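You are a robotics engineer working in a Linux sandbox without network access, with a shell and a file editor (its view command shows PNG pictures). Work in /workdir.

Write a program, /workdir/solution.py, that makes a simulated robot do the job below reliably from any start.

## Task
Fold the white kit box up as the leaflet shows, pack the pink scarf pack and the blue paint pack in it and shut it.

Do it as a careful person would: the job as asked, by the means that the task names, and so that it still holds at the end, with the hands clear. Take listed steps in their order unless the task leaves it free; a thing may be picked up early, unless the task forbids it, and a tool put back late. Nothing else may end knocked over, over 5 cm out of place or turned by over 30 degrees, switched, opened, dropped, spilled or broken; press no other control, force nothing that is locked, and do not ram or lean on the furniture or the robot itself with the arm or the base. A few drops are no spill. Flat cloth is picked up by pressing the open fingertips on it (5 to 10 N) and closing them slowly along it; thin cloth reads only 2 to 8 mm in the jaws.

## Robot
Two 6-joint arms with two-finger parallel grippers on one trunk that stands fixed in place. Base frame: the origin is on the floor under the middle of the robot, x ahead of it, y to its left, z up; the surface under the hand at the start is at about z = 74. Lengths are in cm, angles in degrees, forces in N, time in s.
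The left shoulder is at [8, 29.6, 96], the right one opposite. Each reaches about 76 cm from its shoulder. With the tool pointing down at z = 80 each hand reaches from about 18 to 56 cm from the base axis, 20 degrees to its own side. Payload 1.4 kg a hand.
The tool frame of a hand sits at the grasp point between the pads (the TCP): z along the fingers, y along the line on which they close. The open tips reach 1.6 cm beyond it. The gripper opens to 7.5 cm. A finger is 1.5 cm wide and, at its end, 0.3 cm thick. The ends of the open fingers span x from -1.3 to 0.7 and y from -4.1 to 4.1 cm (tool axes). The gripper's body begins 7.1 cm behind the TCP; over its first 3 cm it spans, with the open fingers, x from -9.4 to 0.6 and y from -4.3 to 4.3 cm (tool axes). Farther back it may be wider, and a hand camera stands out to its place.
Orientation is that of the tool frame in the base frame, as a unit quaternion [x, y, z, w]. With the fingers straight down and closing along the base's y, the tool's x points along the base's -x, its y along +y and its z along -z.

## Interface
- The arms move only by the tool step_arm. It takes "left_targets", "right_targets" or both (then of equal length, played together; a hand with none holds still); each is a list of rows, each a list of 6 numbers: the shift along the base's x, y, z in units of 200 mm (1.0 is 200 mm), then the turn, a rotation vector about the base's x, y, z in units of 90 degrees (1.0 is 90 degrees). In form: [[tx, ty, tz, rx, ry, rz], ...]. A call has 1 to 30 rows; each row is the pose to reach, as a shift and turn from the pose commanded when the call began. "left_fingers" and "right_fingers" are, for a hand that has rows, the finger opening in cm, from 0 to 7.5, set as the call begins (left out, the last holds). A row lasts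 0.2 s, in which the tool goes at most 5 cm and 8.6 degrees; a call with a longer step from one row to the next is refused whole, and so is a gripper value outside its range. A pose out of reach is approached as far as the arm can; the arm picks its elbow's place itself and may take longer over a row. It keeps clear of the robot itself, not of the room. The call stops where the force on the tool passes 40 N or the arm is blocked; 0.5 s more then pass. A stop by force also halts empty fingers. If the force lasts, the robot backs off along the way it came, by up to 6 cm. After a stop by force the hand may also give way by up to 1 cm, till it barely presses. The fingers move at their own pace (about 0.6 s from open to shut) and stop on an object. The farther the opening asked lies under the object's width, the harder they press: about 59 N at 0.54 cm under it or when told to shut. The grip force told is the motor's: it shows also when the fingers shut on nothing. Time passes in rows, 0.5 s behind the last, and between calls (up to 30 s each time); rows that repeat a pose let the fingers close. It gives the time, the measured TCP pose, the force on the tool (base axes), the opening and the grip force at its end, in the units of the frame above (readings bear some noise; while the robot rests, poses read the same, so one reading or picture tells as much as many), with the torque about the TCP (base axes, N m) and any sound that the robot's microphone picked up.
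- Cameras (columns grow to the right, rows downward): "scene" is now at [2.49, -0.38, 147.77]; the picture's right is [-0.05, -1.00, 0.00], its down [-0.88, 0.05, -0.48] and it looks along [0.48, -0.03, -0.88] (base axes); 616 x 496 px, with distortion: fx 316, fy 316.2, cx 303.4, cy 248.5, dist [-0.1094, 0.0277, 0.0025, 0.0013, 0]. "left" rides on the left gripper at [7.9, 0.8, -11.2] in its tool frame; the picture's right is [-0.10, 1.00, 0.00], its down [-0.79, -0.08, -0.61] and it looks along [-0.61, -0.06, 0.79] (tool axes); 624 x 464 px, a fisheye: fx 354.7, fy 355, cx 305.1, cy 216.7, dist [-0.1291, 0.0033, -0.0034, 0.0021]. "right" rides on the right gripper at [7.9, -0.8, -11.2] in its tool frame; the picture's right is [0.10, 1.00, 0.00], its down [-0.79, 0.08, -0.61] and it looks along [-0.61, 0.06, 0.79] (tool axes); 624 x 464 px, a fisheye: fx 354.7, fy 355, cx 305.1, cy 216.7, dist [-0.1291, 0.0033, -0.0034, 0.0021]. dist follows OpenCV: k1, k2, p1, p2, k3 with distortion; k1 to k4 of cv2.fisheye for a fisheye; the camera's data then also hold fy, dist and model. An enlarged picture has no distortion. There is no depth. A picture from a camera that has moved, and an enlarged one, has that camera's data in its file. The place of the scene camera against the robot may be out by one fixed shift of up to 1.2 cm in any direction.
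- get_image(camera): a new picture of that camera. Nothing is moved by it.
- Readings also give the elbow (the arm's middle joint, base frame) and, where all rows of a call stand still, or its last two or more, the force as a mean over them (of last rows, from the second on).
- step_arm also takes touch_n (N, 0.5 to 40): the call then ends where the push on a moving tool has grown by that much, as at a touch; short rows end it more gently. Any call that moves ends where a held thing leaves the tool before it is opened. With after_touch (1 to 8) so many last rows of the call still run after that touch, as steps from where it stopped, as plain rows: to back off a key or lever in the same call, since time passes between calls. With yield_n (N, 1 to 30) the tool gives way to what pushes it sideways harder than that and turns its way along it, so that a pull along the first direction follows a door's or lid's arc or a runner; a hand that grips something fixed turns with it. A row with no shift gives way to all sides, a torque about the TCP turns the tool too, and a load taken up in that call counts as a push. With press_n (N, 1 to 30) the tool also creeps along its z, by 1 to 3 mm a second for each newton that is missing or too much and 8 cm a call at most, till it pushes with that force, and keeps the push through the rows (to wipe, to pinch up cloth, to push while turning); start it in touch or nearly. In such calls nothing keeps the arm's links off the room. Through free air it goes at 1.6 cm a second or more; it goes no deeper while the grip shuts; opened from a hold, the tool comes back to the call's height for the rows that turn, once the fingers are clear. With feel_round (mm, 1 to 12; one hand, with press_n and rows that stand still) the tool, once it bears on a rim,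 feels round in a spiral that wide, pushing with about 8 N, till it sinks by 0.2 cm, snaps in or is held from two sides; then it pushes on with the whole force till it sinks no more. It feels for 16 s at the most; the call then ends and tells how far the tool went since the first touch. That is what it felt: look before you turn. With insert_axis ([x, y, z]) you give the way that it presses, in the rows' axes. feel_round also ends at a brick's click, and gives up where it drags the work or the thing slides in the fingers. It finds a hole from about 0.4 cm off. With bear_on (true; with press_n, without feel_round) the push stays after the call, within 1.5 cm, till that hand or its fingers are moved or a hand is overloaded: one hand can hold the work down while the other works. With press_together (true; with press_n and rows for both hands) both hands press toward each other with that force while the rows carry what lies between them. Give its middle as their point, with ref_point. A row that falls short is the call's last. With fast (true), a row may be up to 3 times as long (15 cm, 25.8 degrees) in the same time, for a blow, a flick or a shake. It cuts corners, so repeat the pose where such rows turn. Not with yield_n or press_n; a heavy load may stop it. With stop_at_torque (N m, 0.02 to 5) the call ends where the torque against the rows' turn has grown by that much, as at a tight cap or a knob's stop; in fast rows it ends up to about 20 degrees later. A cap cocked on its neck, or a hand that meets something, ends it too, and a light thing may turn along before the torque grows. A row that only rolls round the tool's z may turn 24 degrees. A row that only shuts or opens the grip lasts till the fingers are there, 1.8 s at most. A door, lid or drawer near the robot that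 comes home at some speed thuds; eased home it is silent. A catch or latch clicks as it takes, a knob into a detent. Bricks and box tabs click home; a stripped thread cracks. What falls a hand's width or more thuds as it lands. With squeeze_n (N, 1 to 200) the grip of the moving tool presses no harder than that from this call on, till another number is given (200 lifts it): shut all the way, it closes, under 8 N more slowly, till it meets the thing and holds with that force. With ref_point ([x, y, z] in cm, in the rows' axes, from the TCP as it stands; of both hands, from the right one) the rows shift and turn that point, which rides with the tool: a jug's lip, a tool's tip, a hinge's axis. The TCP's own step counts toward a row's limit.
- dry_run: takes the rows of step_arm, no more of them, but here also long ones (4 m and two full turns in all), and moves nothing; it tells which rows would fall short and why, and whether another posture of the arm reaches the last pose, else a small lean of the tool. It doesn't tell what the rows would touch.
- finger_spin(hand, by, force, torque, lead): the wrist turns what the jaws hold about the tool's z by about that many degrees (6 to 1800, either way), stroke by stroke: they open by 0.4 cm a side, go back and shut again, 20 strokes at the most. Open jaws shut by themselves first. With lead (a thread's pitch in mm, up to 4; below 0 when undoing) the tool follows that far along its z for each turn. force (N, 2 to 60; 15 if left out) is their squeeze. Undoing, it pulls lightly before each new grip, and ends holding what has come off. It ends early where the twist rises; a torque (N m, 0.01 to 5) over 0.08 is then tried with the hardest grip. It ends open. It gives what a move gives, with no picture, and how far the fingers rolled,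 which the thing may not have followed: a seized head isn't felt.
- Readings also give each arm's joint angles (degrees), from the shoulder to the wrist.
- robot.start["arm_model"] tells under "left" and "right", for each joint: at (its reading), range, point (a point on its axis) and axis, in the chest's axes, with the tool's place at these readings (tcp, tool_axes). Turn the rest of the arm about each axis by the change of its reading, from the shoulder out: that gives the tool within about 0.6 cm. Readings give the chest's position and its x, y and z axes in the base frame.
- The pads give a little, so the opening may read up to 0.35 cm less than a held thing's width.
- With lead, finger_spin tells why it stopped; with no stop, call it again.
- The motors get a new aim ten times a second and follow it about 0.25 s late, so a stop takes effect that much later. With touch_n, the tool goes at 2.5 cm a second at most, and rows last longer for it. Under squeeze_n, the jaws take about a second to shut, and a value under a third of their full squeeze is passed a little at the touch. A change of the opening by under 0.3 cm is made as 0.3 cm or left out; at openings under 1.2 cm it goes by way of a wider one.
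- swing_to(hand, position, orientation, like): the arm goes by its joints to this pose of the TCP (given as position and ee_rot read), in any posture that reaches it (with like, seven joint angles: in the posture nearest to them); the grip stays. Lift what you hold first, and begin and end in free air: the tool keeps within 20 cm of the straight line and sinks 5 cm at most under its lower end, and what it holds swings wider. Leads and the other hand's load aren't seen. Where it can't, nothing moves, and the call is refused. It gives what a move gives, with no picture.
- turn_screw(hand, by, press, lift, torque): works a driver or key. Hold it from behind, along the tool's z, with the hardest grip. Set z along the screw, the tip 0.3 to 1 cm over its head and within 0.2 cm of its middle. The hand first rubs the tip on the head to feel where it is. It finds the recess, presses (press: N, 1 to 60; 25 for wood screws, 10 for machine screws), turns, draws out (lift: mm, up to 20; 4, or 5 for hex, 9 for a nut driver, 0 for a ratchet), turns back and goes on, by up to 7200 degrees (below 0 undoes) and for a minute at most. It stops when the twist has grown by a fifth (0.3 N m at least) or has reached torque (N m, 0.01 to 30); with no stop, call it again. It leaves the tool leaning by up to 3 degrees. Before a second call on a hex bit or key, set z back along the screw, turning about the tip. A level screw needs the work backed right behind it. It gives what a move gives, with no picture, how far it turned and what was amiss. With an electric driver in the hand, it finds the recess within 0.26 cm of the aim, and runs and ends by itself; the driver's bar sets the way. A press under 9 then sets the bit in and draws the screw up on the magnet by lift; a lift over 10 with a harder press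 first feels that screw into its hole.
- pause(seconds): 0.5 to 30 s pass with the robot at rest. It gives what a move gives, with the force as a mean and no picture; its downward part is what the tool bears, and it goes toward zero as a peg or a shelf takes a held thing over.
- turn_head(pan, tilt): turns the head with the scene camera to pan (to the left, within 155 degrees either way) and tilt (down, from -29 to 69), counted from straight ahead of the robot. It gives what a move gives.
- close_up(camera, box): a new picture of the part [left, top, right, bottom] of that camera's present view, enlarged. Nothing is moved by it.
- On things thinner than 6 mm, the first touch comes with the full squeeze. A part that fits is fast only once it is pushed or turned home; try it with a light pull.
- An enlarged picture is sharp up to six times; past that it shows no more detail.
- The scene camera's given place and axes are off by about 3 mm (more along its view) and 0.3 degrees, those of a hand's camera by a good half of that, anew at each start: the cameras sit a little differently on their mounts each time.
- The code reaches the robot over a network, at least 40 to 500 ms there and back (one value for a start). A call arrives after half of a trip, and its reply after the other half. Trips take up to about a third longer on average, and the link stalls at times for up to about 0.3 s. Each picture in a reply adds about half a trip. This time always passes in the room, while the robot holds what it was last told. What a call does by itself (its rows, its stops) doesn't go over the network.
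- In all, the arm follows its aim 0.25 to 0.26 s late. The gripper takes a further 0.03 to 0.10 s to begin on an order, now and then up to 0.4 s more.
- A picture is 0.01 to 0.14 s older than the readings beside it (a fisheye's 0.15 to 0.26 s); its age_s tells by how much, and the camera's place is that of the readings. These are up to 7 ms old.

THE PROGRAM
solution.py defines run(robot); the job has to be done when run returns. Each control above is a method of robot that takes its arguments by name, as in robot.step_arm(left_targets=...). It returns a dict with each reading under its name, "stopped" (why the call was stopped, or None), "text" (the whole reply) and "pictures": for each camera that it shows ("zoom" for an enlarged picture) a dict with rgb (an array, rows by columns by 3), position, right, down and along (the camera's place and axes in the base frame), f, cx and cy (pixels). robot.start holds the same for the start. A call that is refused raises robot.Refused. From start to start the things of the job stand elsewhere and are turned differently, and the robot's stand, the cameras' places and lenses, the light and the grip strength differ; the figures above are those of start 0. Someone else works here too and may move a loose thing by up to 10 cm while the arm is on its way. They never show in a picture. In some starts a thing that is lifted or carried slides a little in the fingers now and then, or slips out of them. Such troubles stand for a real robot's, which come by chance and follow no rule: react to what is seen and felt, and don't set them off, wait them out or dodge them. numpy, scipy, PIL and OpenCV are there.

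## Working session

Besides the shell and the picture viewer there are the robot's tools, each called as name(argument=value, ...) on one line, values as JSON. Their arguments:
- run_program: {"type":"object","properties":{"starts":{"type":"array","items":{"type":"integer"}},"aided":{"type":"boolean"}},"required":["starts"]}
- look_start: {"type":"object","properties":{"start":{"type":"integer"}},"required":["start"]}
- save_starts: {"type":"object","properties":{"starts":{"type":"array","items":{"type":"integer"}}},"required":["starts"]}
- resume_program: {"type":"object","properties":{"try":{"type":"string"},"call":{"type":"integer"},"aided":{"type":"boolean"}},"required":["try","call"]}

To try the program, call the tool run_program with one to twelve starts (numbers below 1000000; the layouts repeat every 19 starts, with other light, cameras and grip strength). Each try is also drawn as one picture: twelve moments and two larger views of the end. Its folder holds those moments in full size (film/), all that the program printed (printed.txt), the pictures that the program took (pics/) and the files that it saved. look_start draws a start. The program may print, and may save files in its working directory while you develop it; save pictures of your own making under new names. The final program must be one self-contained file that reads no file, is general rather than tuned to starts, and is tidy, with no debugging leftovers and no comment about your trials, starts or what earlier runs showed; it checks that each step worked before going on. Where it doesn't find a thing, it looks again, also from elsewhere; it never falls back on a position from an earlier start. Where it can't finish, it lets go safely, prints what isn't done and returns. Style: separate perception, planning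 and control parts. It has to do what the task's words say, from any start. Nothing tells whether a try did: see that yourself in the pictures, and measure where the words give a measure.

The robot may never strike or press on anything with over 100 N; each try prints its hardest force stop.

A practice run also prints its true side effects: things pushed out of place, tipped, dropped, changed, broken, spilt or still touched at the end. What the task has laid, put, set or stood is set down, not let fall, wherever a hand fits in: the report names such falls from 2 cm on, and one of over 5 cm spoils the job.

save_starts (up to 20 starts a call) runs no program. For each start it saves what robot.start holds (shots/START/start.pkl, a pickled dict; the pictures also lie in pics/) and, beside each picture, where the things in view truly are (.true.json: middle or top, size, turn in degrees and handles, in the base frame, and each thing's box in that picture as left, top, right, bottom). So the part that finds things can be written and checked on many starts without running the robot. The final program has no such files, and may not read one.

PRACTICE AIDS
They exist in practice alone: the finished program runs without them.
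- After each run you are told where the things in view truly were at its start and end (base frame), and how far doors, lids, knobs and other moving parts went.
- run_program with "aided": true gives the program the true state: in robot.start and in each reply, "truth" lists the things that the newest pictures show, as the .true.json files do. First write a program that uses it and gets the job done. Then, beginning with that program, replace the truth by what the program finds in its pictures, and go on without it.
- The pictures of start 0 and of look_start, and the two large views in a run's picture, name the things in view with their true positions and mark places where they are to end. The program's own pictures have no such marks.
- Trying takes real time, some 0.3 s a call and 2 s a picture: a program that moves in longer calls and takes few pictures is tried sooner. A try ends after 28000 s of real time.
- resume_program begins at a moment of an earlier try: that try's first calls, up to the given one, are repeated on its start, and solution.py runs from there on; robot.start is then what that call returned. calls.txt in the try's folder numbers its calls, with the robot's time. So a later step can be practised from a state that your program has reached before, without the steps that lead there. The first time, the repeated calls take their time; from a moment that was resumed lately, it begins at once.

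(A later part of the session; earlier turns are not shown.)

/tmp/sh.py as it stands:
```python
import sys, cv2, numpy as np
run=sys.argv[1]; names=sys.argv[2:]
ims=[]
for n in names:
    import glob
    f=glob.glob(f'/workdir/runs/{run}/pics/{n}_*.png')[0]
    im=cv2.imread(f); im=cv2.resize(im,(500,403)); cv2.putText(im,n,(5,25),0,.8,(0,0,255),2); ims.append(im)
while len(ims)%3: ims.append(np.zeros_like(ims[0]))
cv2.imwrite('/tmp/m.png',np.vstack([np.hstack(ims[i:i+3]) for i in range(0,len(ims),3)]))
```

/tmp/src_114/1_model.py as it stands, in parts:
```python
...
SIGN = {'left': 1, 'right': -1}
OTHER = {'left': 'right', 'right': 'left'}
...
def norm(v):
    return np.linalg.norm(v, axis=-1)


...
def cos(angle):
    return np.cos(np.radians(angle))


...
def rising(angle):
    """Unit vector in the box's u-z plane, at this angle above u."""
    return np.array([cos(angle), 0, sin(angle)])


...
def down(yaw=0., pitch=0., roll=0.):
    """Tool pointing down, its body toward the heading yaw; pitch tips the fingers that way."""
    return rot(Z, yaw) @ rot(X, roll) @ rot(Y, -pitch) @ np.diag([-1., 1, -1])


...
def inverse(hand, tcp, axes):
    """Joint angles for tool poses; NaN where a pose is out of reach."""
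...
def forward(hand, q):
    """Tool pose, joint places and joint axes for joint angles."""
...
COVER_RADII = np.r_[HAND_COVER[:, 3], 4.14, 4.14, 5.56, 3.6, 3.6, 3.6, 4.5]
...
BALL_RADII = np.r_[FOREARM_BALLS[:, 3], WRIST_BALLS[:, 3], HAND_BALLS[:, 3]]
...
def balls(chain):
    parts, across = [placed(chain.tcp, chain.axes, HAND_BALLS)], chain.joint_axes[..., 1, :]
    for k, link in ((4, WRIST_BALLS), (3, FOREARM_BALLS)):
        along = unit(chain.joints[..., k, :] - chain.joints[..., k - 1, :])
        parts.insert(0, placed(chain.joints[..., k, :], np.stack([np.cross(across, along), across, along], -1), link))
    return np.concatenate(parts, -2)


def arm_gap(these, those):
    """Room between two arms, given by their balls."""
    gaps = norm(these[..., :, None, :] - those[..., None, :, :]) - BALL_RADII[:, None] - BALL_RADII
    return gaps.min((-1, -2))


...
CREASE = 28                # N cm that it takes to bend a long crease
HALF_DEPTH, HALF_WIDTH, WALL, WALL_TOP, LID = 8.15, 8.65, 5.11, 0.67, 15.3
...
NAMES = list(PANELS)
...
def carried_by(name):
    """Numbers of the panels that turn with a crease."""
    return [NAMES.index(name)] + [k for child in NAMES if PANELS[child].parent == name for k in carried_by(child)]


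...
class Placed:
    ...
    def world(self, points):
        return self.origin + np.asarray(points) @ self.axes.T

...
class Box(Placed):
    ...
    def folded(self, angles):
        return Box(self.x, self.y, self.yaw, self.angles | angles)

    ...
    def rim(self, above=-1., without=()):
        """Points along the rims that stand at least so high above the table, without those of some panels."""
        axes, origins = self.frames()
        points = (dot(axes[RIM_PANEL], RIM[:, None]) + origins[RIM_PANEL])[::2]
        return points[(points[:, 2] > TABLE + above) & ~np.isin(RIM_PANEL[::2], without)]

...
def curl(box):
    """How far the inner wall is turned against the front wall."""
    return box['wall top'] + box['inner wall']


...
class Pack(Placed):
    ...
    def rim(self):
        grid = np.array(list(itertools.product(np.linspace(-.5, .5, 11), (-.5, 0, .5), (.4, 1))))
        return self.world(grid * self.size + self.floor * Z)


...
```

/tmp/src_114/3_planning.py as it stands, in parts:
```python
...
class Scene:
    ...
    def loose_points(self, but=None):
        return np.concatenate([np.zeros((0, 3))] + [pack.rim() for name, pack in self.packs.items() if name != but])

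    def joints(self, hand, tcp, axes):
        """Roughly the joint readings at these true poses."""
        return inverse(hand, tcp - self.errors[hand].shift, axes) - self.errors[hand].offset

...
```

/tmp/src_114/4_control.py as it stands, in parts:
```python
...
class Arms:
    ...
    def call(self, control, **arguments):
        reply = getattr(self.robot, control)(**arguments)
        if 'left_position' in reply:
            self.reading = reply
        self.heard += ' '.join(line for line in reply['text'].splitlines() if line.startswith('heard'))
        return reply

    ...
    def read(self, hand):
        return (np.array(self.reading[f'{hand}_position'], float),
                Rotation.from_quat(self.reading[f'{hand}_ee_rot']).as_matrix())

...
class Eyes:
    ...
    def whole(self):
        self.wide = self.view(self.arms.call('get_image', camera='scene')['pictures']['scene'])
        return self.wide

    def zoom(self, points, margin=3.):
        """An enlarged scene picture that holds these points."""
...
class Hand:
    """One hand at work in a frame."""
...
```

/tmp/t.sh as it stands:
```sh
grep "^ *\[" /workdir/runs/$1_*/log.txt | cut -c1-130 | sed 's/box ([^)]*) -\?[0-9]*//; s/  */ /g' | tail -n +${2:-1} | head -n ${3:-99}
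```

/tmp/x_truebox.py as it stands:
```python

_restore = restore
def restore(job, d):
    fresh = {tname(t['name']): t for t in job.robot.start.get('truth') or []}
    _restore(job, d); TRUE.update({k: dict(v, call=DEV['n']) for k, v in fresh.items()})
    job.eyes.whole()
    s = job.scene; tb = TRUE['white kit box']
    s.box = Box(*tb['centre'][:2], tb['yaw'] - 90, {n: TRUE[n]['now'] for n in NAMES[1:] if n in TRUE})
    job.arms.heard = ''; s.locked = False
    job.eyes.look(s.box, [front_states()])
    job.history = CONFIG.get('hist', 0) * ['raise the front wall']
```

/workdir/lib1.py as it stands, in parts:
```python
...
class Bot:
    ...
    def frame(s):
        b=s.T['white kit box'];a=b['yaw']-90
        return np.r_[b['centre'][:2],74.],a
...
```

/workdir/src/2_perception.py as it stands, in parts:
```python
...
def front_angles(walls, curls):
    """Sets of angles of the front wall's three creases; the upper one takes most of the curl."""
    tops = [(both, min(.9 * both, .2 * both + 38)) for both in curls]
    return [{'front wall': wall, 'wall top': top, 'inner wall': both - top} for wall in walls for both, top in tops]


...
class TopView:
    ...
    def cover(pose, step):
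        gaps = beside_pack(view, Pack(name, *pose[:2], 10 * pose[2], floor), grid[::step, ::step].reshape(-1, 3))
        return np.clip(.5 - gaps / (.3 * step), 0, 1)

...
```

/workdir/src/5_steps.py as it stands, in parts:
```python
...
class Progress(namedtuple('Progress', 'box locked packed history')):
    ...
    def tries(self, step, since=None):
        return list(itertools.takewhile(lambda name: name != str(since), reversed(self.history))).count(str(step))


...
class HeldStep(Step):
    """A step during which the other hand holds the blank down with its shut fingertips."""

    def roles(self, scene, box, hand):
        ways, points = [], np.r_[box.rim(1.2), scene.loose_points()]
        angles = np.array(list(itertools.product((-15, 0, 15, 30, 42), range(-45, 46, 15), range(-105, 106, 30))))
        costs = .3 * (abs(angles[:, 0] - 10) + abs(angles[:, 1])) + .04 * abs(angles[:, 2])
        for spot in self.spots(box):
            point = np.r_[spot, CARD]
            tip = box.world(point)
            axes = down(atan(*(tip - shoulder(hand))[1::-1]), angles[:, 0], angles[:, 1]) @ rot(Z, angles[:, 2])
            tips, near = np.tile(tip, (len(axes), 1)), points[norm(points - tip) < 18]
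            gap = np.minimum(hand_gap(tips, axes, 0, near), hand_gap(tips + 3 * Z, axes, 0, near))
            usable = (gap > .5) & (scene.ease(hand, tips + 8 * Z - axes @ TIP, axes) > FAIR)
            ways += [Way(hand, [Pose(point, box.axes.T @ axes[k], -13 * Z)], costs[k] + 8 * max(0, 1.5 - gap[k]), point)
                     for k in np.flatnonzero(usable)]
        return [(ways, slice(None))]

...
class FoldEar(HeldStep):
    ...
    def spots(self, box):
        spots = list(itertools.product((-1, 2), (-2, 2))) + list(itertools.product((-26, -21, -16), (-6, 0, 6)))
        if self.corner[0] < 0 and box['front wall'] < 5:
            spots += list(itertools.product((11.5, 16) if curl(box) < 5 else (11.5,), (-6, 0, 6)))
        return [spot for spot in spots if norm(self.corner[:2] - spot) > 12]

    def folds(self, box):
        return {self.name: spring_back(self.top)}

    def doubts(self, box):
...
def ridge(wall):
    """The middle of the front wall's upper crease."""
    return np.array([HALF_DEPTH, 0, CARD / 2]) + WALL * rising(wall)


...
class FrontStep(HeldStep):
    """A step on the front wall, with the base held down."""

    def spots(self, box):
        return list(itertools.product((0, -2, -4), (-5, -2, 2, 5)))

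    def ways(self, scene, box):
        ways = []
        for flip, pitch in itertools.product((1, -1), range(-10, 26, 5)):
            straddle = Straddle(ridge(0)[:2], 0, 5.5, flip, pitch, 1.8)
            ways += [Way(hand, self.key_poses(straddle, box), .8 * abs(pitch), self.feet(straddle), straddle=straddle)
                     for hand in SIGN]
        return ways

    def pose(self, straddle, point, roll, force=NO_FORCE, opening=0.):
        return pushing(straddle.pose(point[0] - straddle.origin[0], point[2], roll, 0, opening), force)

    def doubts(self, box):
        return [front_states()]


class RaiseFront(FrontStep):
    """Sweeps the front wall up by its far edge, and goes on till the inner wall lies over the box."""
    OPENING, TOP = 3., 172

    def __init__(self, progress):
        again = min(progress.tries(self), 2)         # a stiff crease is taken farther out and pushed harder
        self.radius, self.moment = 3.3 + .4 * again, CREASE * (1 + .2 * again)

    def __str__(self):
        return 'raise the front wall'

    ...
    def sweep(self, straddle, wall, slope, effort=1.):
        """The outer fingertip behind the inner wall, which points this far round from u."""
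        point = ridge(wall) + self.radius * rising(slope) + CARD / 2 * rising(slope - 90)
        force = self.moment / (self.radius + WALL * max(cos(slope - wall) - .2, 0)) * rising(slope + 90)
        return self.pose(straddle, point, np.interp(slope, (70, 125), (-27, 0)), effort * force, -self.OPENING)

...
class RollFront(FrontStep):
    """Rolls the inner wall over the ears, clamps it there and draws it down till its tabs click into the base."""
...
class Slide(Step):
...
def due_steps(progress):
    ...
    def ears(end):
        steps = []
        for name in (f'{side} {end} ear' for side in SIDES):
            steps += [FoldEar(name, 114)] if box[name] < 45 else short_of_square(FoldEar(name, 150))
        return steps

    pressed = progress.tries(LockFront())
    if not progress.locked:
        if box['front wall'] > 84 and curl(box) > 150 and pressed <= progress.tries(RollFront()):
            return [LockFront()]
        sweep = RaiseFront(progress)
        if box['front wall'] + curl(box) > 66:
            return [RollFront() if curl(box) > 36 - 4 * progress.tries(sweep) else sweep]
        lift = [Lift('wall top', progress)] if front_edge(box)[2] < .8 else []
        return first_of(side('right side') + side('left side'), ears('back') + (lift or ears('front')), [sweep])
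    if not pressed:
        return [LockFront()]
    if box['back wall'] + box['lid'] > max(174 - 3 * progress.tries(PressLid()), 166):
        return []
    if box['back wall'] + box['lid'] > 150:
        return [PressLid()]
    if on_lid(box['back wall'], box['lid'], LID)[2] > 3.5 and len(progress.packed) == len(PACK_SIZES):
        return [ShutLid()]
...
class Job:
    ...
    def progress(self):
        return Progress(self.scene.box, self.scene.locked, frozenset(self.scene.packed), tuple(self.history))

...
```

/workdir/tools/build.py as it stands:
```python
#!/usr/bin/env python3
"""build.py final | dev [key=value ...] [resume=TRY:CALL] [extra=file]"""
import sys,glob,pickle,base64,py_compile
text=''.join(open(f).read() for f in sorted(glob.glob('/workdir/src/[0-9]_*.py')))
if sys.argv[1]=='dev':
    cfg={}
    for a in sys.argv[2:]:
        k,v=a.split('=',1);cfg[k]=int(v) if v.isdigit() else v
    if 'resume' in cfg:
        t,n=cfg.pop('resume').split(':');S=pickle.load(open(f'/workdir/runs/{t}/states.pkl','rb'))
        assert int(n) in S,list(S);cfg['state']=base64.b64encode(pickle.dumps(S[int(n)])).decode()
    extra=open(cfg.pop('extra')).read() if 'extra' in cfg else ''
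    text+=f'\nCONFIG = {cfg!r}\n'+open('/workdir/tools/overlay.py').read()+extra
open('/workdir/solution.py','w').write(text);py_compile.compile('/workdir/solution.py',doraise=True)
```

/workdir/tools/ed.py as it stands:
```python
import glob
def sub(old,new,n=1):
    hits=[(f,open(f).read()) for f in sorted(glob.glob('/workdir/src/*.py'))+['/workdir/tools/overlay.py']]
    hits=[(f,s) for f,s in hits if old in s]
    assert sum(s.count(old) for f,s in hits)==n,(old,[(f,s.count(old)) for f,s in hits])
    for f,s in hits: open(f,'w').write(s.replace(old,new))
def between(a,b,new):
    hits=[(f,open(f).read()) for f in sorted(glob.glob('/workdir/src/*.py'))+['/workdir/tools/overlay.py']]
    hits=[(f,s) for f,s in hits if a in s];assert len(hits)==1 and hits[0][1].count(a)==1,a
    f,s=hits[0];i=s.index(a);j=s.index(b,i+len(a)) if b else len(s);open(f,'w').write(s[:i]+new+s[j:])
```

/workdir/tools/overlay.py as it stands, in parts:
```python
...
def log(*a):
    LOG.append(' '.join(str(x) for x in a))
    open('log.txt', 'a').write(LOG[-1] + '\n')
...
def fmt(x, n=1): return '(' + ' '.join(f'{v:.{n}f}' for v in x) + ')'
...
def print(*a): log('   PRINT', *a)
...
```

resume_program(try="115_start310", call=367, aided=true)

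```text
start 310: the program ran to its end; ended at 863 s after 57 calls; force stops 0; side effects: none; picture: runs/123_start310/film.png
truly, at the start (base frame, cm): white kit box middle [32.1, -19.9, 74.1], turned 111.0 degrees; pink scarf pack middle [49.9, 10.9, 75.0], turned 33.0 degrees; white kit box inside top [31.9, -20.0, 74.3], turned 111.0 degrees; blue paint pack middle [59.4, 4.5, 74.9], turned 163.0 degrees; white kit box left side middle [36.1, -30.4, 74.1], turned to -0.0 degrees (shut 90.0, open 0.0); white kit box back wall middle [22.0, -23.7, 74.1], turned to -0.0 degrees (shut 90.0, open 0.0); white kit box left back ear middle [26.1, -34.2, 74.1], turned to 0.0 degrees (shut 90.0, open 0.0); white kit box front wall middle [42.1, -16.1, 74.1], turned to -0.0 degrees (shut 90.0, open 0.0); white kit box right side middle [28.1, -9.4, 74.1], turned to 0.0 degrees (shut 90.0, open 0.0); white kit box left front ear middle [46.1, -26.6, 74.1], turned to -0.0 degrees (shut 90.0, open 0.0); white kit box wall top middle [44.8, -15.1, 74.1], turned to -0.0 degrees (shut 90.0, open 0.0); white kit box right back ear middle [18.1, -13.3, 74.1], turned to 0.0 degrees (shut 90.0, open 0.0); white kit box inner wall middle [47.5, -14.1, 74.1], turned to -0.0 degrees (shut 90.0, open 0.0); white kit box lid middle [12.5, -27.4, 74.1], turned to -0.0 degrees (shut 90.0, open 0.0); white kit box right front ear middle [38.1, -5.6, 74.1], turned to -0.0 degrees (shut 90.0, open 0.0); white kit box left lid wing middle [15.8, -37.0, 74.1], turned to 0.0 degrees (shut 90.0, open 0.0)
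truly, at the end (base frame, cm): white kit box middle [30.3, -14.6, 74.1], turned 137.0 degrees; pink scarf pack middle [49.9, 10.9, 75.0], turned 33.0 degrees; white kit box inside top [30.2, -14.7, 74.3], turned 137.0 degrees; blue paint pack middle [59.4, 4.5, 74.9], turned 163.0 degrees; white kit box left lid wing middle [23.4, -37.1, 74.2], turned to 0.9 degrees (shut 90.0, open 0.0); white kit box left back ear middle [29.3, -24.5, 76.9], turned to 86.6 degrees (shut 90.0, open 0.0); kit box leaflet middle [46.7, -49.0, 87.3], turned -144.0 degrees; white kit box lid middle [16.1, -29.9, 74.2], turned to -0.0 degrees (shut 90.0, open 0.0); white kit box left side middle [36.8, -20.6, 76.7], turned to 85.7 degrees (shut 90.0, open 0.0); white kit box back wall middle [23.0, -22.4, 74.2], turned to 0.0 degrees (shut 90.0, open 0.0); white kit box lid flap middle [9.5, -37.1, 74.2], turned to 0.0 degrees (shut 90.0, open 0.0); white kit box right back ear middle [20.6, -16.3, 76.9], turned to 87.7 degrees (shut 90.0, open 0.0); white kit box left front ear middle [40.0, -12.8, 76.9], turned to 88.6 degrees (shut 90.0, open 0.0); white kit box right side middle [23.9, -8.6, 76.7], turned to 86.2 degrees (shut 90.0, open 0.0); white kit box inner wall middle [38.7, -5.5, 81.2], turned to 2.6 degrees (shut 90.0, open 0.0); white kit box front wall middle [37.0, -7.4, 76.2], turned to 51.3 degrees (shut 90.0, open 0.0)
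truly, parts that move: white kit box left side turns from 90 (shut) to 0 (open) degrees: -0 at the start, -0 to 141.9 on the way, 85.7 at the end; white kit box back wall turns from 90 (shut) to 0 (open) degrees: -0 at the start, -7.6 to 3.6 on the way, 0 at the end; white kit box left back ear turns from 90 (shut) to 0 (open) degrees: 0 at the start, -18.2 to 147 on the way, 86.6 at the end; white kit box front wall turns from 90 (shut) to 0 (open) degrees: -0 at the start, -14.4 to 90.3 on the way, 51.3 at the end; white kit box right side turns from 90 (shut) to 0 (open) degrees: 0 at the start, 0 to 142.3 on the way, 86.2 at the end; white kit box left front ear turns from 90 (shut) to 0 (open) degrees: -0 at the start, -18.3 to 149.3 on the way, 88.6 at the end; white kit box wall top turns from 90 (shut) to 0 (open) degrees: -0 at the start, -0.1 to 38.5 on the way, 19.4 at the end; white kit box right back ear turns from 90 (shut) to 0 (open) degrees: 0 at the start, -19.5 to 148.1 on the way, 87.7 at the end
g the box.
```

```bash
cd /workdir; python3 tools/lg.py 123; sh /tmp/t.sh 123 5 14
```

```text
== 123_start310
=> @(30 -14 47) WT=9/15 RS=86 RFE=88 RBE=88 LS=86 LFE=89 LBE=87
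436 raise front wall L e15 c20 f1 p25 | hold (-4 -2) e20 c19 => FW=50 WT=22/19
455 raise front wall L e12 c20 f1 p25 | hold (-4 -2) e20 c19 => FW=51 WT=16/19
472 raise front wall L e9 c26 f1 p25 | hold (-4 -2) e20 c19 => FW=51 WT=25/19 !! dev stop. Not done: folding the box up, packing the pink scarf pack,
 [440] r (-4.1 -2.4 0.2)w0.00 F (-2 3 14) 
 [441] l (16.8 1.9 6.0)(19.5 1.9 4.6) F (2 -5 -1) 
 [442] l (16.9 1.9 3.0)(19.6 1.9 1.7) F (0 -1 2) 
 [443] l (16.9 1.8 2.1)(19.6 1.8 0.7) F (-1 0 1) 
 [444] l (16.9 2.6 1.1)(19.5 2.6 -0.2) F (-2 3 3) 
 [445] l (15.2 2.3 1.1)(17.9 2.3 -0.1) F (4 -1 4) 
 [447] l (3.0 2.2 6.8)(6.1 2.3 6.9) F (4 -0 11) FW=89 IW=10 RFE=90 WT=38
 [449] l (9.7 1.6 8.8)(12.5 1.6 7.7) F (-0 -0 1) FW=53 IW=3 RFE=88 WT=19
 [450] l (9.7 2.0 12.2)(12.5 2.0 11.1) F (1 -7 -1) FW=50
 [451] l (35.7 35.8 22.7)(38.0 37.8 22.6) F (2 -3 3) 
 [452] r (-4.2 -2.0 8.1)w0.00 F (-1 0 -1) 
 [453] r (-18.9 -15.2 22.3)w0.00 F (1 -1 -0) 
[454] 414s =: at (30.2 -14.0 47.1) err (-0.2 0.6 0.1) FW=50/50 WT=22/19
[455] 417s > raise the front wall left e12 c20 flip=1 pitch=25 at=(13.3 1.8) | hold (-4 -2) e20 c19
```

```bash
cd /workdir; sh /tmp/t.sh 123 22 8; sh /tmp/t.sh 123 37 8; cat > /tmp/x_pic.py <<'E'

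exec(open('/dev/null').read())
_dwell = Hand.dwell
def dwell(self, seconds=8):
    self.eyes.whole(); self.eyes.zoom(self.frame.world(np.array([[8., 8, 5], [8, -8, 5], [0, 0, 0]])))
    self.arms.call('get_image', camera='left'); self.arms.call('get_image', camera='right')
    h = self.name
    log('q', fmt(self.arms.joints(h)), 'cmd', fmt(inverse(h, *self.arms.command[h])), 'other', fmt(self.arms.joints(OTHER[h])), 'gap', arm_gap(*(balls(forward(k, self.arms.joints(k))) for k in SIGN)), self.arms.reading['text'][:600])
    _dwell(self, seconds)
Hand.dwell = dwell
E
cat /tmp/x_truebox.py /tmp/x_pic.py > /tmp/x.py; python3 tools/build.py dev resume=118_start310:432 extra=/tmp/x.py steps=1 tail=10
```

```text
 [460] l (11.4 1.9 13.0)(14.1 1.9 11.6) F (-1 3 2) 
 [461] l (11.3 1.7 10.2)(14.0 1.7 8.8) F (0 -0 2) 
 [462] l (11.2 1.7 9.2)(13.9 1.7 7.8) F (-0 4 3) 
 [463] l (8.5 1.8 8.8)(11.2 1.8 7.4) F (0 6 1) FW=61
 [464] l (3.2 2.4 6.5)(6.2 2.4 6.7) F (2 -2 12) FW=90 IW=9 LFE=91 RFE=91 WT=38
 [466] l (9.9 1.8 9.0)(12.6 1.8 7.9) F (-0 2 3) FW=53 IW=3 LFE=89 RFE=88 WT=19
 [467] l (9.9 1.9 12.6)(12.6 1.9 11.5) F (-0 1 -1) FW=51
 [468] l (35.7 35.8 22.6)(37.9 37.9 22.6) F (3 -2 1) 
 [477] l (11.0 2.0 13.1)(13.7 2.0 11.7) F (-1 5 0) 
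 [478] l (11.0 1.8 10.3)(13.7 1.8 9.0) F (0 1 2) 
 [479] l (11.0 1.8 9.4)(13.7 1.8 8.1) F (0 -0 0) 
 [480] l (8.2 1.7 9.0)(10.9 1.8 7.6) F (1 -2 0) FW=63
 [481] l (3.2 2.5 6.5)(6.2 2.5 6.7) F (4 3 11) FW=89 IW=9 RFE=90 WT=38
 [483] l (10.0 1.9 9.4)(12.8 1.9 8.3) F (-1 -3 0) FW=53 IW=3 RFE=88 WT=20
 [484] l (9.9 1.8 13.0)(12.7 1.9 11.8) F (1 -0 -2) 
 [485] l (35.9 35.7 22.6)(38.1 37.7 22.6) F (-2 1 -1) 
```

resume_program(try="115_start310", call=367, aided=true)

```text
start 310: the program ran to its end; ended at 784 s after 27 calls; force stops 0; side effects: none; picture: runs/124_start310/film.png
truly, at the start (base frame, cm): white kit box middle [32.1, -19.9, 74.1], turned 111.0 degrees; pink scarf pack middle [49.9, 10.9, 75.0], turned 33.0 degrees; white kit box inside top [31.9, -20.0, 74.3], turned 111.0 degrees; blue paint pack middle [59.4, 4.5, 74.9], turned 163.0 degrees; white kit box left side middle [36.1, -30.4, 74.1], turned to -0.0 degrees (shut 90.0, open 0.0); white kit box back wall middle [22.0, -23.7, 74.1], turned to -0.0 degrees (shut 90.0, open 0.0); white kit box left back ear middle [26.1, -34.2, 74.1], turned to 0.0 degrees (shut 90.0, open 0.0); white kit box front wall middle [42.1, -16.1, 74.1], turned to -0.0 degrees (shut 90.0, open 0.0); white kit box right side middle [28.1, -9.4, 74.1], turned to 0.0 degrees (shut 90.0, open 0.0); white kit box left front ear middle [46.1, -26.6, 74.1], turned to -0.0 degrees (shut 90.0, open 0.0); white kit box wall top middle [44.8, -15.1, 74.1], turned to -0.0 degrees (shut 90.0, open 0.0); white kit box right back ear middle [18.1, -13.3, 74.1], turned to 0.0 degrees (shut 90.0, open 0.0); white kit box inner wall middle [47.5, -14.1, 74.1], turned to -0.0 degrees (shut 90.0, open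 0.0); white kit box lid middle [12.5, -27.4, 74.1], turned to -0.0 degrees (shut 90.0, open 0.0); white kit box right front ear middle [38.1, -5.6, 74.1], turned to -0.0 degrees (shut 90.0, open 0.0); white kit box left lid wing middle [15.8, -37.0, 74.1], turned to 0.0 degrees (shut 90.0, open 0.0)
truly, at the end (base frame, cm): white kit box middle [30.4, -14.6, 74.1], turned 137.0 degrees; pink scarf pack middle [49.9, 10.9, 75.0], turned 33.0 degrees; white kit box inside top [30.2, -14.7, 74.3], turned 137.0 degrees; blue paint pack middle [59.4, 4.5, 74.9], turned 163.0 degrees; white kit box left lid wing middle [23.4, -37.0, 74.2], turned to 0.9 degrees (shut 90.0, open 0.0); white kit box left back ear middle [29.3, -24.5, 76.9], turned to 86.7 degrees (shut 90.0, open 0.0); kit box leaflet middle [46.7, -49.0, 87.3], turned -144.0 degrees; white kit box lid middle [16.1, -29.9, 74.2], turned to -0.1 degrees (shut 90.0, open 0.0); white kit box left side middle [36.8, -20.6, 76.7], turned to 85.7 degrees (shut 90.0, open 0.0); white kit box back wall middle [23.1, -22.4, 74.2], turned to 0.1 degrees (shut 90.0, open 0.0); white kit box lid flap middle [9.5, -37.0, 74.2], turned to 0.0 degrees (shut 90.0, open 0.0); white kit box right back ear middle [20.6, -16.3, 76.9], turned to 87.8 degrees (shut 90.0, open 0.0); white kit box right lid wing middle [8.5, -23.2, 74.2], turned to 0.2 degrees (shut 90.0, open 0.0); white kit box left front ear middle [40.1, -12.8, 76.9], turned to 88.6 degrees (shut 90.0, open 0.0); white kit box right side middle [23.9, -8.6, 76.7], turned to 86.4 degrees (shut 90.0, open 0.0); white kit box inner wall middle [38.8, -5.4, 81.1], turned to 2.6 degrees (shut 90.0, open 0.0)
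truly, parts that move: white kit box left side turns from 90 (shut) to 0 (open) degrees: -0 at the start, -0 to 85.7 on the way, 85.7 at the end; white kit box back wall turns from 90 (shut) to 0 (open) degrees: -0 at the start, -0 to 0.1 on the way, 0.1 at the end; white kit box left back ear turns from 90 (shut) to 0 (open) degrees: 0 at the start, 0 to 86.7 on the way, 86.7 at the end; white kit box front wall turns from 90 (shut) to 0 (open) degrees: -0 at the start, -0 to 90.1 on the way, 50.7 at the end; white kit box right side turns from 90 (shut) to 0 (open) degrees: 0 at the start, 0 to 86.5 on the way, 86.4 at the end; white kit box left front ear turns from 90 (shut) to 0 (open) degrees: -0 at the start, -0 to 90.9 on the way, 88.6 at the end; white kit box wall top turns from 90 (shut) to 0 (open) degrees: -0 at the start, -0 to 36.9 on the way, 17.7 at the end; white kit box right back ear turns from 90 (shut) to 0 (open) degrees: 0 at the start, 0 to 87.8 on the way, 87.8 at the end
g the box.
```

```bash
cd /workdir; grep -A12 "^q " runs/124_*/log.txt | cut -c1-250 | head -8; ls runs/124_*/pics | grep png | tr '\n' ' '
```

```text
q (60.9 36.4 91.9 24.5 99.8 13.1) cmd (61.8 40.4 93.0 26.3 95.2 14.4) other (9.8 34.3 121.5 33.8 61.0 -33.8) gap 3.8569365705522793 clock: 763.7
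left_position: [30.85, -10.83, 83.52]
left_ee_rot: [0.374, 0.893, -0.075, 0.237]
left_contact_force: [-0.8, 5.3, 10.6]
left_wrist_torque: [0.3, -0.15, 0.08]
left_gripper_width: 3.03
left_gripper_force: 1.3
left_joint angles: [60.8, 36.3, 0.0, 91.9, 24.4, 99.7, 13.0]
418_scene.png 419_scene.png 420_zoom.png 421_scene.png 422_scene.png 424_zoom.png 434_scene.png 435_zoom.png 436_left.png 437_right.png 444_zoom.png 445_scene.png 
```

```bash
cd /workdir; python3 /tmp/sh.py 124_start310 435 436 437
```

```text
(no output)
```

View /tmp/m.png

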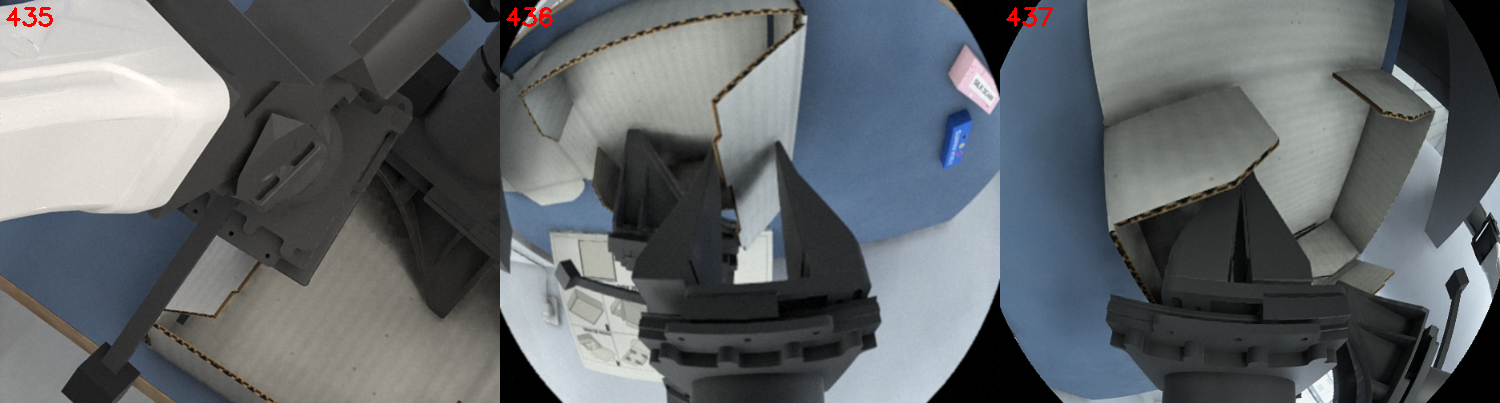

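```bash
cd /workdir; python3 - <<'E'
exec(open('tools/ed.py').read())
sub('OPENING, TOP = 3., 172','OPENING, TOP = 4.2, 172')
sub('''        force = self.moment / (self.radius + WALL * max(cos(slope - wall) - .2, 0)) * rising(slope + 90)
''','''        force = (self.moment / (self.radius + WALL * max(cos(slope - wall) - .2, 0)) * rising(slope + 90)
                 + np.interp(slope, (100, 130), (0, 2.5)) * rising(slope))
''')
E
python3 tools/build.py dev resume=118_start310:432 extra=/tmp/x_truebox.py steps=3 tail=10
```

```text
(no output)
```

resume_program(try="115_start310", call=367, aided=true)

```text
start 310: the program ran to its end; ended at 845 s after 51 calls; force stops 0; side effects: none; picture: runs/125_start310/film.png
truly, at the start (base frame, cm): white kit box middle [32.1, -19.9, 74.1], turned 111.0 degrees; pink scarf pack middle [49.9, 10.9, 75.0], turned 33.0 degrees; white kit box inside top [31.9, -20.0, 74.3], turned 111.0 degrees; blue paint pack middle [59.4, 4.5, 74.9], turned 163.0 degrees; white kit box left side middle [36.1, -30.4, 74.1], turned to -0.0 degrees (shut 90.0, open 0.0); white kit box back wall middle [22.0, -23.7, 74.1], turned to -0.0 degrees (shut 90.0, open 0.0); white kit box left back ear middle [26.1, -34.2, 74.1], turned to 0.0 degrees (shut 90.0, open 0.0); white kit box front wall middle [42.1, -16.1, 74.1], turned to -0.0 degrees (shut 90.0, open 0.0); white kit box right side middle [28.1, -9.4, 74.1], turned to 0.0 degrees (shut 90.0, open 0.0); white kit box left front ear middle [46.1, -26.6, 74.1], turned to -0.0 degrees (shut 90.0, open 0.0); white kit box wall top middle [44.8, -15.1, 74.1], turned to -0.0 degrees (shut 90.0, open 0.0); white kit box right back ear middle [18.1, -13.3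, 74.1], turned to 0.0 degrees (shut 90.0, open 0.0); white kit box inner wall middle [47.5, -14.1, 74.1], turned to -0.0 degrees (shut 90.0, open 0.0); white kit box lid middle [12.5, -27.4, 74.1], turned to -0.0 degrees (shut 90.0, open 0.0); white kit box right front ear middle [38.1, -5.6, 74.1], turned to -0.0 degrees (shut 90.0, open 0.0); white kit box left lid wing middle [15.8, -37.0, 74.1], turned to 0.0 degrees (shut 90.0, open 0.0)
truly, at the end (base frame, cm): white kit box middle [34.3, -16.3, 74.1], turned 149.0 degrees; pink scarf pack middle [49.9, 10.9, 75.0], turned 33.0 degrees; white kit box inside top [34.2, -16.5, 74.3], turned 149.0 degrees; blue paint pack middle [59.4, 4.5, 74.9], turned 163.0 degrees; white kit box left lid wing middle [32.0, -39.8, 74.2], turned to 0.9 degrees (shut 90.0, open 0.0); white kit box lid middle [23.5, -34.3, 74.1], turned to -0.0 degrees (shut 90.0, open 0.0); white kit box left back ear middle [35.3, -26.3, 76.9], turned to 86.6 degrees (shut 90.0, open 0.0); kit box leaflet middle [46.7, -49.0, 87.3], turned -144.0 degrees; white kit box lid flap middle [18.5, -42.6, 74.2], turned to 0.0 degrees (shut 90.0, open 0.0); white kit box back wall middle [28.7, -25.5, 74.2], turned to 0.0 degrees (shut 90.0, open 0.0); white kit box right back ear middle [25.1, -20.0, 76.9], turned to 87.7 degrees (shut 90.0, open 0.0); white kit box right lid wing middle [14.6, -29.3, 74.2], turned to 0.2 degrees (shut 90.0, open 0.0); white kit box left side middle [41.9, -20.9, 76.7], turned to 85.7 degrees (shut 90.0, open 0.0); white kit box right side middle [26.7, -11.8, 76.7], turned to 86.1 degrees (shut 90.0, open 0.0); white kit box left front ear middle [43.4, -12.6, 76.9], turned to 88.6 degrees (shut 90.0, open 0.0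); white kit box right front ear middle [33.3, -6.5, 76.9], turned to 87.7 degrees (shut 90.0, open 0.0)
truly, parts that move: white kit box left side turns from 90 (shut) to 0 (open) degrees: -0 at the start, -0 to 87.1 on the way, 85.7 at the end; white kit box back wall turns from 90 (shut) to 0 (open) degrees: -0 at the start, -0.1 to 0.2 on the way, 0 at the end; white kit box left back ear turns from 90 (shut) to 0 (open) degrees: 0 at the start, 0 to 86.7 on the way, 86.6 at the end; white kit box front wall turns from 90 (shut) to 0 (open) degrees: -0 at the start, -0 to 88.6 on the way, 49.5 at the end; white kit box right side turns from 90 (shut) to 0 (open) degrees: 0 at the start, 0 to 86.5 on the way, 86.1 at the end; white kit box left front ear turns from 90 (shut) to 0 (open) degrees: -0 at the start, -0 to 89.4 on the way, 88.6 at the end; white kit box wall top turns from 90 (shut) to 0 (open) degrees: -0 at the start, -0 to 38.9 on the way, 17.4 at the end; white kit box right back ear turns from 90 (shut) to 0 (open) degrees: 0 at the start, 0 to 87.8 on the way, 87.7 at the end
g the box.
```

```bash
cd /workdir; python3 tools/lg.py 125; sh /tmp/t.sh 125 9 34
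```

```text
== 125_start310
=> @(30 -14 47) WT=9/15 RS=86 RFE=88 RBE=88 LS=86 LFE=89 LBE=87
436 raise front wall L e9 c20 f1 p25 | hold (-4 -2) e20 c19 => FW=49 WT=22/19
455 slide box R e30 c0 to=(34.0 -16.0 59.1) grip=(0.0 -8.8 2.9) w=3.5 => @(34 -16 59)
466 raise front wall L e14 c8 f1 p10 | hold (-2 -2) e13 c19 => !! dev stop. Not done: folding the box up, packing the pink scarf pack,
 [444] l (15.8 2.6 1.7)(19.5 2.6 -0.2) F (-2 5 1) 
 [445] l (14.2 2.3 1.7)(18.0 2.5 -0.1) F (5 1 4) 
 [447] l (0.5 2.0 8.1)(4.7 1.9 8.1) F (3 1 16) FW=89 IW=11 RFE=90 WT=39
 [449] l (8.6 1.7 9.1)(12.5 1.7 7.6) F (-0 2 0) FW=53 IW=3 RFE=88 WT=20
 [450] l (8.5 2.0 12.7)(12.4 2.0 11.1) F (0 -3 -3) FW=49
 [451] l (35.5 35.2 22.7)(38.5 38.1 22.6) F (2 -1 2) 
 [452] r (-4.2 -2.1 8.1)w0.00 F (1 -0 -2) 
 [453] r (-18.9 -15.2 22.3)w0.00 F (-1 5 -3) 
[454] 32s =: at (30.2 -14.1 47.1) err (-0.2 0.5 0.1) FW=49/49 WT=22/19
[455] 38s > slide the box right e30 c0 to=(34.0 -16.0 59.1) grip=(0.0 -8.8 2.9) w=3.5 
 [456] r (0.0 -10.5 7.8)(0.0 -7.0 7.9) F (1 -2 2) 
 [458] r (0.1 -10.6 3.0)(0.1 -7.1 3.2) F (-1 1 2) 
 [459] r (-0.0 -8.9 2.9)w0.21 F (0 -0 0) 
 [460] r (-0.2 -8.6 3.1)w0.21 F (-3 4 0) 
 [461] r (-0.0 -8.7 3.0)w0.21 F (4 -2 -0) 
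 [462] r (-0.1 -10.5 2.9)(-0.1 -7.0 3.1) F (-0 1 0) 
 [463] r (-0.2 -10.4 7.6)(-0.2 -6.9 7.7) F (4 -4 -1) 
 [464] r (-23.2 -7.4 22.3)(-20.2 -5.6 22.3) F (-1 1 0) 
[465] 48s =: at (33.9 -16.0 58.9) err (-0.2 0.5 -0.1)
[466] 51s > raise the front wall left e14 c8 flip=1 pitch=10 at=(13.3 1.8) | hold (-2 -2) e13 c19
 [467] r (-2.2 -2.4 8.3)w0.00 F (1 -2 1) 
 [469] r (-2.0 -2.3 0.5)w0.00 F (-1 2 6) 
 [470] r (-2.2 -2.3 0.3)w0.00 F (1 1 11) 
 [471] l (10.3 2.0 13.5)(14.1 2.0 11.6) F (1 8 -1) 
 [472] l (10.3 1.8 10.6)(14.0 1.8 8.7) F (0 0 2) 
 [473] l (10.4 1.8 9.5)(14.1 1.8 7.6) F (0 -0 1) 
 [474] l (7.6 1.8 9.4)(11.3 1.8 7.5) F (1 3 0) FW=61
 [475] l (-1.8 3.6 3.4)(2.4 3.5 3.2) F (-1 -1 1) FW=50 IW=1 WT=17
 [477] l (8.7 1.8 9.0)(12.6 1.9 7.4) F (-2 -9 -0) 
 [478] l (8.6 2.0 12.9)(12.5 2.0 11.4) F (-0 -0 -1) 
 [479] l (41.4 31.6 22.6)(45.0 33.7 22.5) F (2 -2 2) 
 [480] r (-2.3 -2.0 8.0)w0.00 F (-0 0 -1) 
 [481] r (-22.0 -6.6 22.3)w0.00 F (2 -3 1) 
[482] 73s =: at (34.2 -15.8 58.9) err (-0.1 0.5 -0.1) IW=-0/1 L=3/-0
```

```bash
cd /workdir; sed -n '/^class Box/,/^def curl/p' src/1_model.py; python3 - <<'E'
exec(open('tools/ed.py').read())
sub('''    OPENING, TOP = 4.2, 172

    def __init__(self, progress):
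        again = min(progress.tries(self), 2)         # a stiff crease is taken farther out and pushed harder
        self.radius, self.moment = 3.3 + .4 * again, CREASE * (1 + .2 * again)
''','''    OPENING, RADIUS, TOP = 3., 3.2, 172
''')
sub('ridge(wall) + self.radius * rising(slope)','ridge(wall) + self.RADIUS * rising(slope)')
sub('''        force = (self.moment / (self.radius + WALL * max(cos(slope - wall) - .2, 0)) * rising(slope + 90)
                 + np.interp(slope, (100, 130), (0, 2.5)) * rising(slope))
''','''        force = CREASE / (self.RADIUS + WALL * max(cos(slope - wall) - .2, 0)) * rising(slope + 90)
''')
sub('''        sweep = RaiseFront(progress)
        if box['front wall'] + curl(box) > 66:
            return [RollFront() if curl(box) > 36 - 4 * progress.tries(sweep) else sweep]
''','''        if box['front wall'] + curl(box) > 66:
            return [RollFront() if curl(box) > 36 - 4 * progress.tries(RaiseFront()) else RaiseFront()]
''')
sub("(lift or ears('front')), [sweep])","(lift or ears('front')), [RaiseFront()])")
sub('''        ways, points = [], np.r_[box.rim(1.2), scene.loose_points()]
''','''        still = set(range(len(NAMES))) - set(carried_by(self.name))
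        swept = [box.folded(angles).rim(1.2, list(still))[::3] for angles in self.passes()]
        ways, points = [], np.concatenate([box.rim(1.2), scene.loose_points(), *swept])
''')
sub('''        return [spot for spot in spots if norm(self.corner[:2] - spot) > 12]
''','''        return [spot for spot in spots if norm(self.corner[:2] - spot) > 12]

    def passes(self):
        return [{self.name: angle, self.side: 90} for angle in np.linspace(60, self.top, 4)]
''')
sub('''    """A step on the front wall, with the base held down."""

    def spots(self, box):
        return list(itertools.product((0, -2, -4), (-5, -2, 2, 5)))
''','''    """A step on the front wall, with the base held down."""
    name = 'front wall'

    def spots(self, box):
        return list(itertools.product((0, -2, -4), (-5, -2, 2, 5)))

    def passes(self):
        return front_angles([90], range(20, 141, 20))
''')
sub('''    """A step during which the other hand holds the blank down with its shut fingertips."""
''','''    """A step during which the other hand holds the blank down with its shut fingertips, clear of the moving panel."""
''')
E
cat tools/sim.py | head -50
```

```text
class Box(Placed):
    """The box: where it stands and how far each crease is folded."""

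    def __init__(self, x, y, yaw, angles=None):
        super().__init__(x, y, yaw)
        self.angles = {name: 0. for name in NAMES} | (angles or {})

    def __getitem__(self, name):
        return self.angles[name]

    def at(self, x, y, yaw):
        return Box(x, y, yaw, self.angles)

    def folded(self, angles):
        return Box(self.x, self.y, self.yaw, self.angles | angles)

    def frames(self):
        """For each panel, the turn and shift that take it from the flat blank to its place."""
        frames = {None: (self.axes, self.origin)}
        for name, panel in PANELS.items():
            fold, hinge = rot(heading(panel.away - 90), self[name]), np.r_[panel.hinge, CARD / 2]
            axes, origin = frames[panel.parent]
            frames[name] = axes @ fold, axes @ (hinge - fold @ hinge) + origin
        return np.array([frames[name][0] for name in NAMES]), np.array([frames[name][1] for name in NAMES])

    def rim(self, above=-1., without=()):
        """Points along the rims that stand at least so high above the table, without those of some panels."""
        axes, origins = self.frames()
        points = (dot(axes[RIM_PANEL], RIM[:, None]) + origins[RIM_PANEL])[::2]
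        return points[(points[:, 2] > TABLE + above) & ~np.isin(RIM_PANEL[::2], without)]

    def outlines(self):
        return [placed(origin, axes, np.c_[panel.outline, np.full(len(panel.outline), CARD / 2)])
                for panel, axes, origin in zip(PANELS.values(), *self.frames())]


def curl(box):
# offline planning run with ideal outcomes: sim.py layouts... [seed=N]
exec(open('/workdir/tools/dev.py').read())
LAY=pickle.load(open('/workdir/tools/layouts.pkl','rb'))
NEAR={10:-17,14:-17}
def scene_for(k,seed=0):
    d=LAY[k];s=Scene();r=np.random.default_rng(seed*100+k);j=(lambda n,a:r.normal(0,a,n)*(seed>0))
    s.box=Box(*(np.array(d['box'])+j(3,.5)));s.table=d['table']
    if k in NEAR: s.table=(np.array([heading(135)[:2],heading(-45)[:2],heading(45)[:2]]),np.array([NEAR[k],78,88.]))
    s.leaflet=Leaflet(*(d['leaflet'] or (40,-39,-50)));s.packs={n:Pack(n,*(np.array(p)+j(3,.4))) for n,p in d['packs'].items()}
    s.errors={h:ArmError(h,np.r_[j(6,1.6),np.zeros(6),j(3,.4),np.zeros(8)]) for h in SIGN}
    return s,j
def simulate(k,seed=0):
    job=Job.__new__(Job);job.scene,j=scene_for(k,seed);s=job.scene;job.history,job.last=[],None;out=[];t0=time.time()
    try:
        while True:
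            steps=due_steps(job.progress())
            if not steps: break
            step,way=job.plan(steps);job.history.append(str(step))
            if job.history.count(str(step))>12: raise Trouble('loop '+str(step))
            e=min([way.ease]+[h.ease for h in way.helpers])
            if isinstance(step,Slide): s.box=s.box.at(*(way.path[-1]+j(3,.3)));out.append('S%s(%.0f,%.0f,%.0f)'%('p' if way.opening>7 else '',*way.path[-1]))
            elif isinstance(step,DrawPack):
                p=s.packs[step.pack];d=way.shift
                s.packs[p.name]=Pack(p.name,p.x+d[0],p.y+d[1],p.yaw);out.append('%s%s(%.0f,%.0f)'%('D' if way.opening else 'H',p.name[0],p.x+d[0],p.y+d[1]))
            else:
                p=step.outcome(job.progress());s.box,s.locked=p.box,p.locked
                if isinstance(step,PutPack):
                    pose=way.poses[0];flip,pitch,off=way.grasp;yaw=atan(pose.axes[1,1],pose.axes[0,1])-90-flip
                    s.packed[step.pack]=Pack(step.pack,*(pose.point-off*heading(yaw+flip))[:2],yaw,CARD);del s.packs[step.pack]
                if e<GOOD or way.cost>19: out.append(f"{short(str(step).replace('the ',''))}:e{e:.0f}c{way.cost:.0f}")
            job.last=step
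        res='OK'
    except Trouble as t: res='FAIL '+str(t)
    print(k,f'{time.time()-t0:.0f}s',' '.join(out),res,flush=True)
    return job
if __name__=='__main__':
    seed=next((int(a[5:]) for a in sys.argv if a.startswith('seed=')),0)
    for k in sys.argv[1:]:
        if k.isdigit(): simulate(int(k),seed)
```

```bash
cd /workdir; ls tools; ls -la *.pkl *.npy data 2>/dev/null | head; grep -l "other" runs/*/log.txt | wc -l; grep -h -B40 "meet the other" runs/1[01]*/log.txt | grep -o "> [a-z ']* \(left\|right\) e\|meet the other" | awk '/meet/{c[p]++; next}{p=$0}END{for(k in c)print c[k],k}'; cat > /tmp/g.py <<'E'
exec(open('/workdir/tools/dev.py').read())
def cgap(ql,qr):
    a,b=cover(forward('left',np.array(ql))),cover(forward('right',np.array(qr)))
    g=norm(a[:,None]-b[None])-COVER_RADII[:,None]-COVER_RADII
    A,B=balls(forward('left',np.array(ql))),balls(forward('right',np.array(qr)))
    G=norm(A[:,None]-B[None])-BALL_RADII[:,None]-BALL_RADII
    print(g.min().round(2),np.unravel_index(g.argmin(),g.shape),G.min().round(2),np.unravel_index(G.argmin(),G.shape))
cgap([61.7,77.2,42.8,30.7,46.9,1.1],[38.6,55.4,67.3,56,88.9,23])
cgap([60.9,36.4,91.9,24.5,99.8,13.1],[9.8,34.3,121.5,33.8,61.0,-33.8])
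E
python3 /tmp/g.py
```

```text
arms1.py
arms2.py
body0.py
body1.py
build.py
cal0.py
cal1.py
col0.py
dev.py
ed.py
evl.py
fit0.py
geo.py
kin.py
layouts.pkl
layouts.py
lb.py
lg.py
map0.py
mk.sh
mont.py
overlay.py
packs0.py
parked.py
sim.py
top.py
tr.sh
wrap.py
5
2 > roll the front wall over left e
3.36 (np.int64(15), np.int64(10)) 3.39 (np.int64(2), np.int64(4))
-0.08 (np.int64(1), np.int64(2)) 3.85 (np.int64(8), np.int64(2))
```

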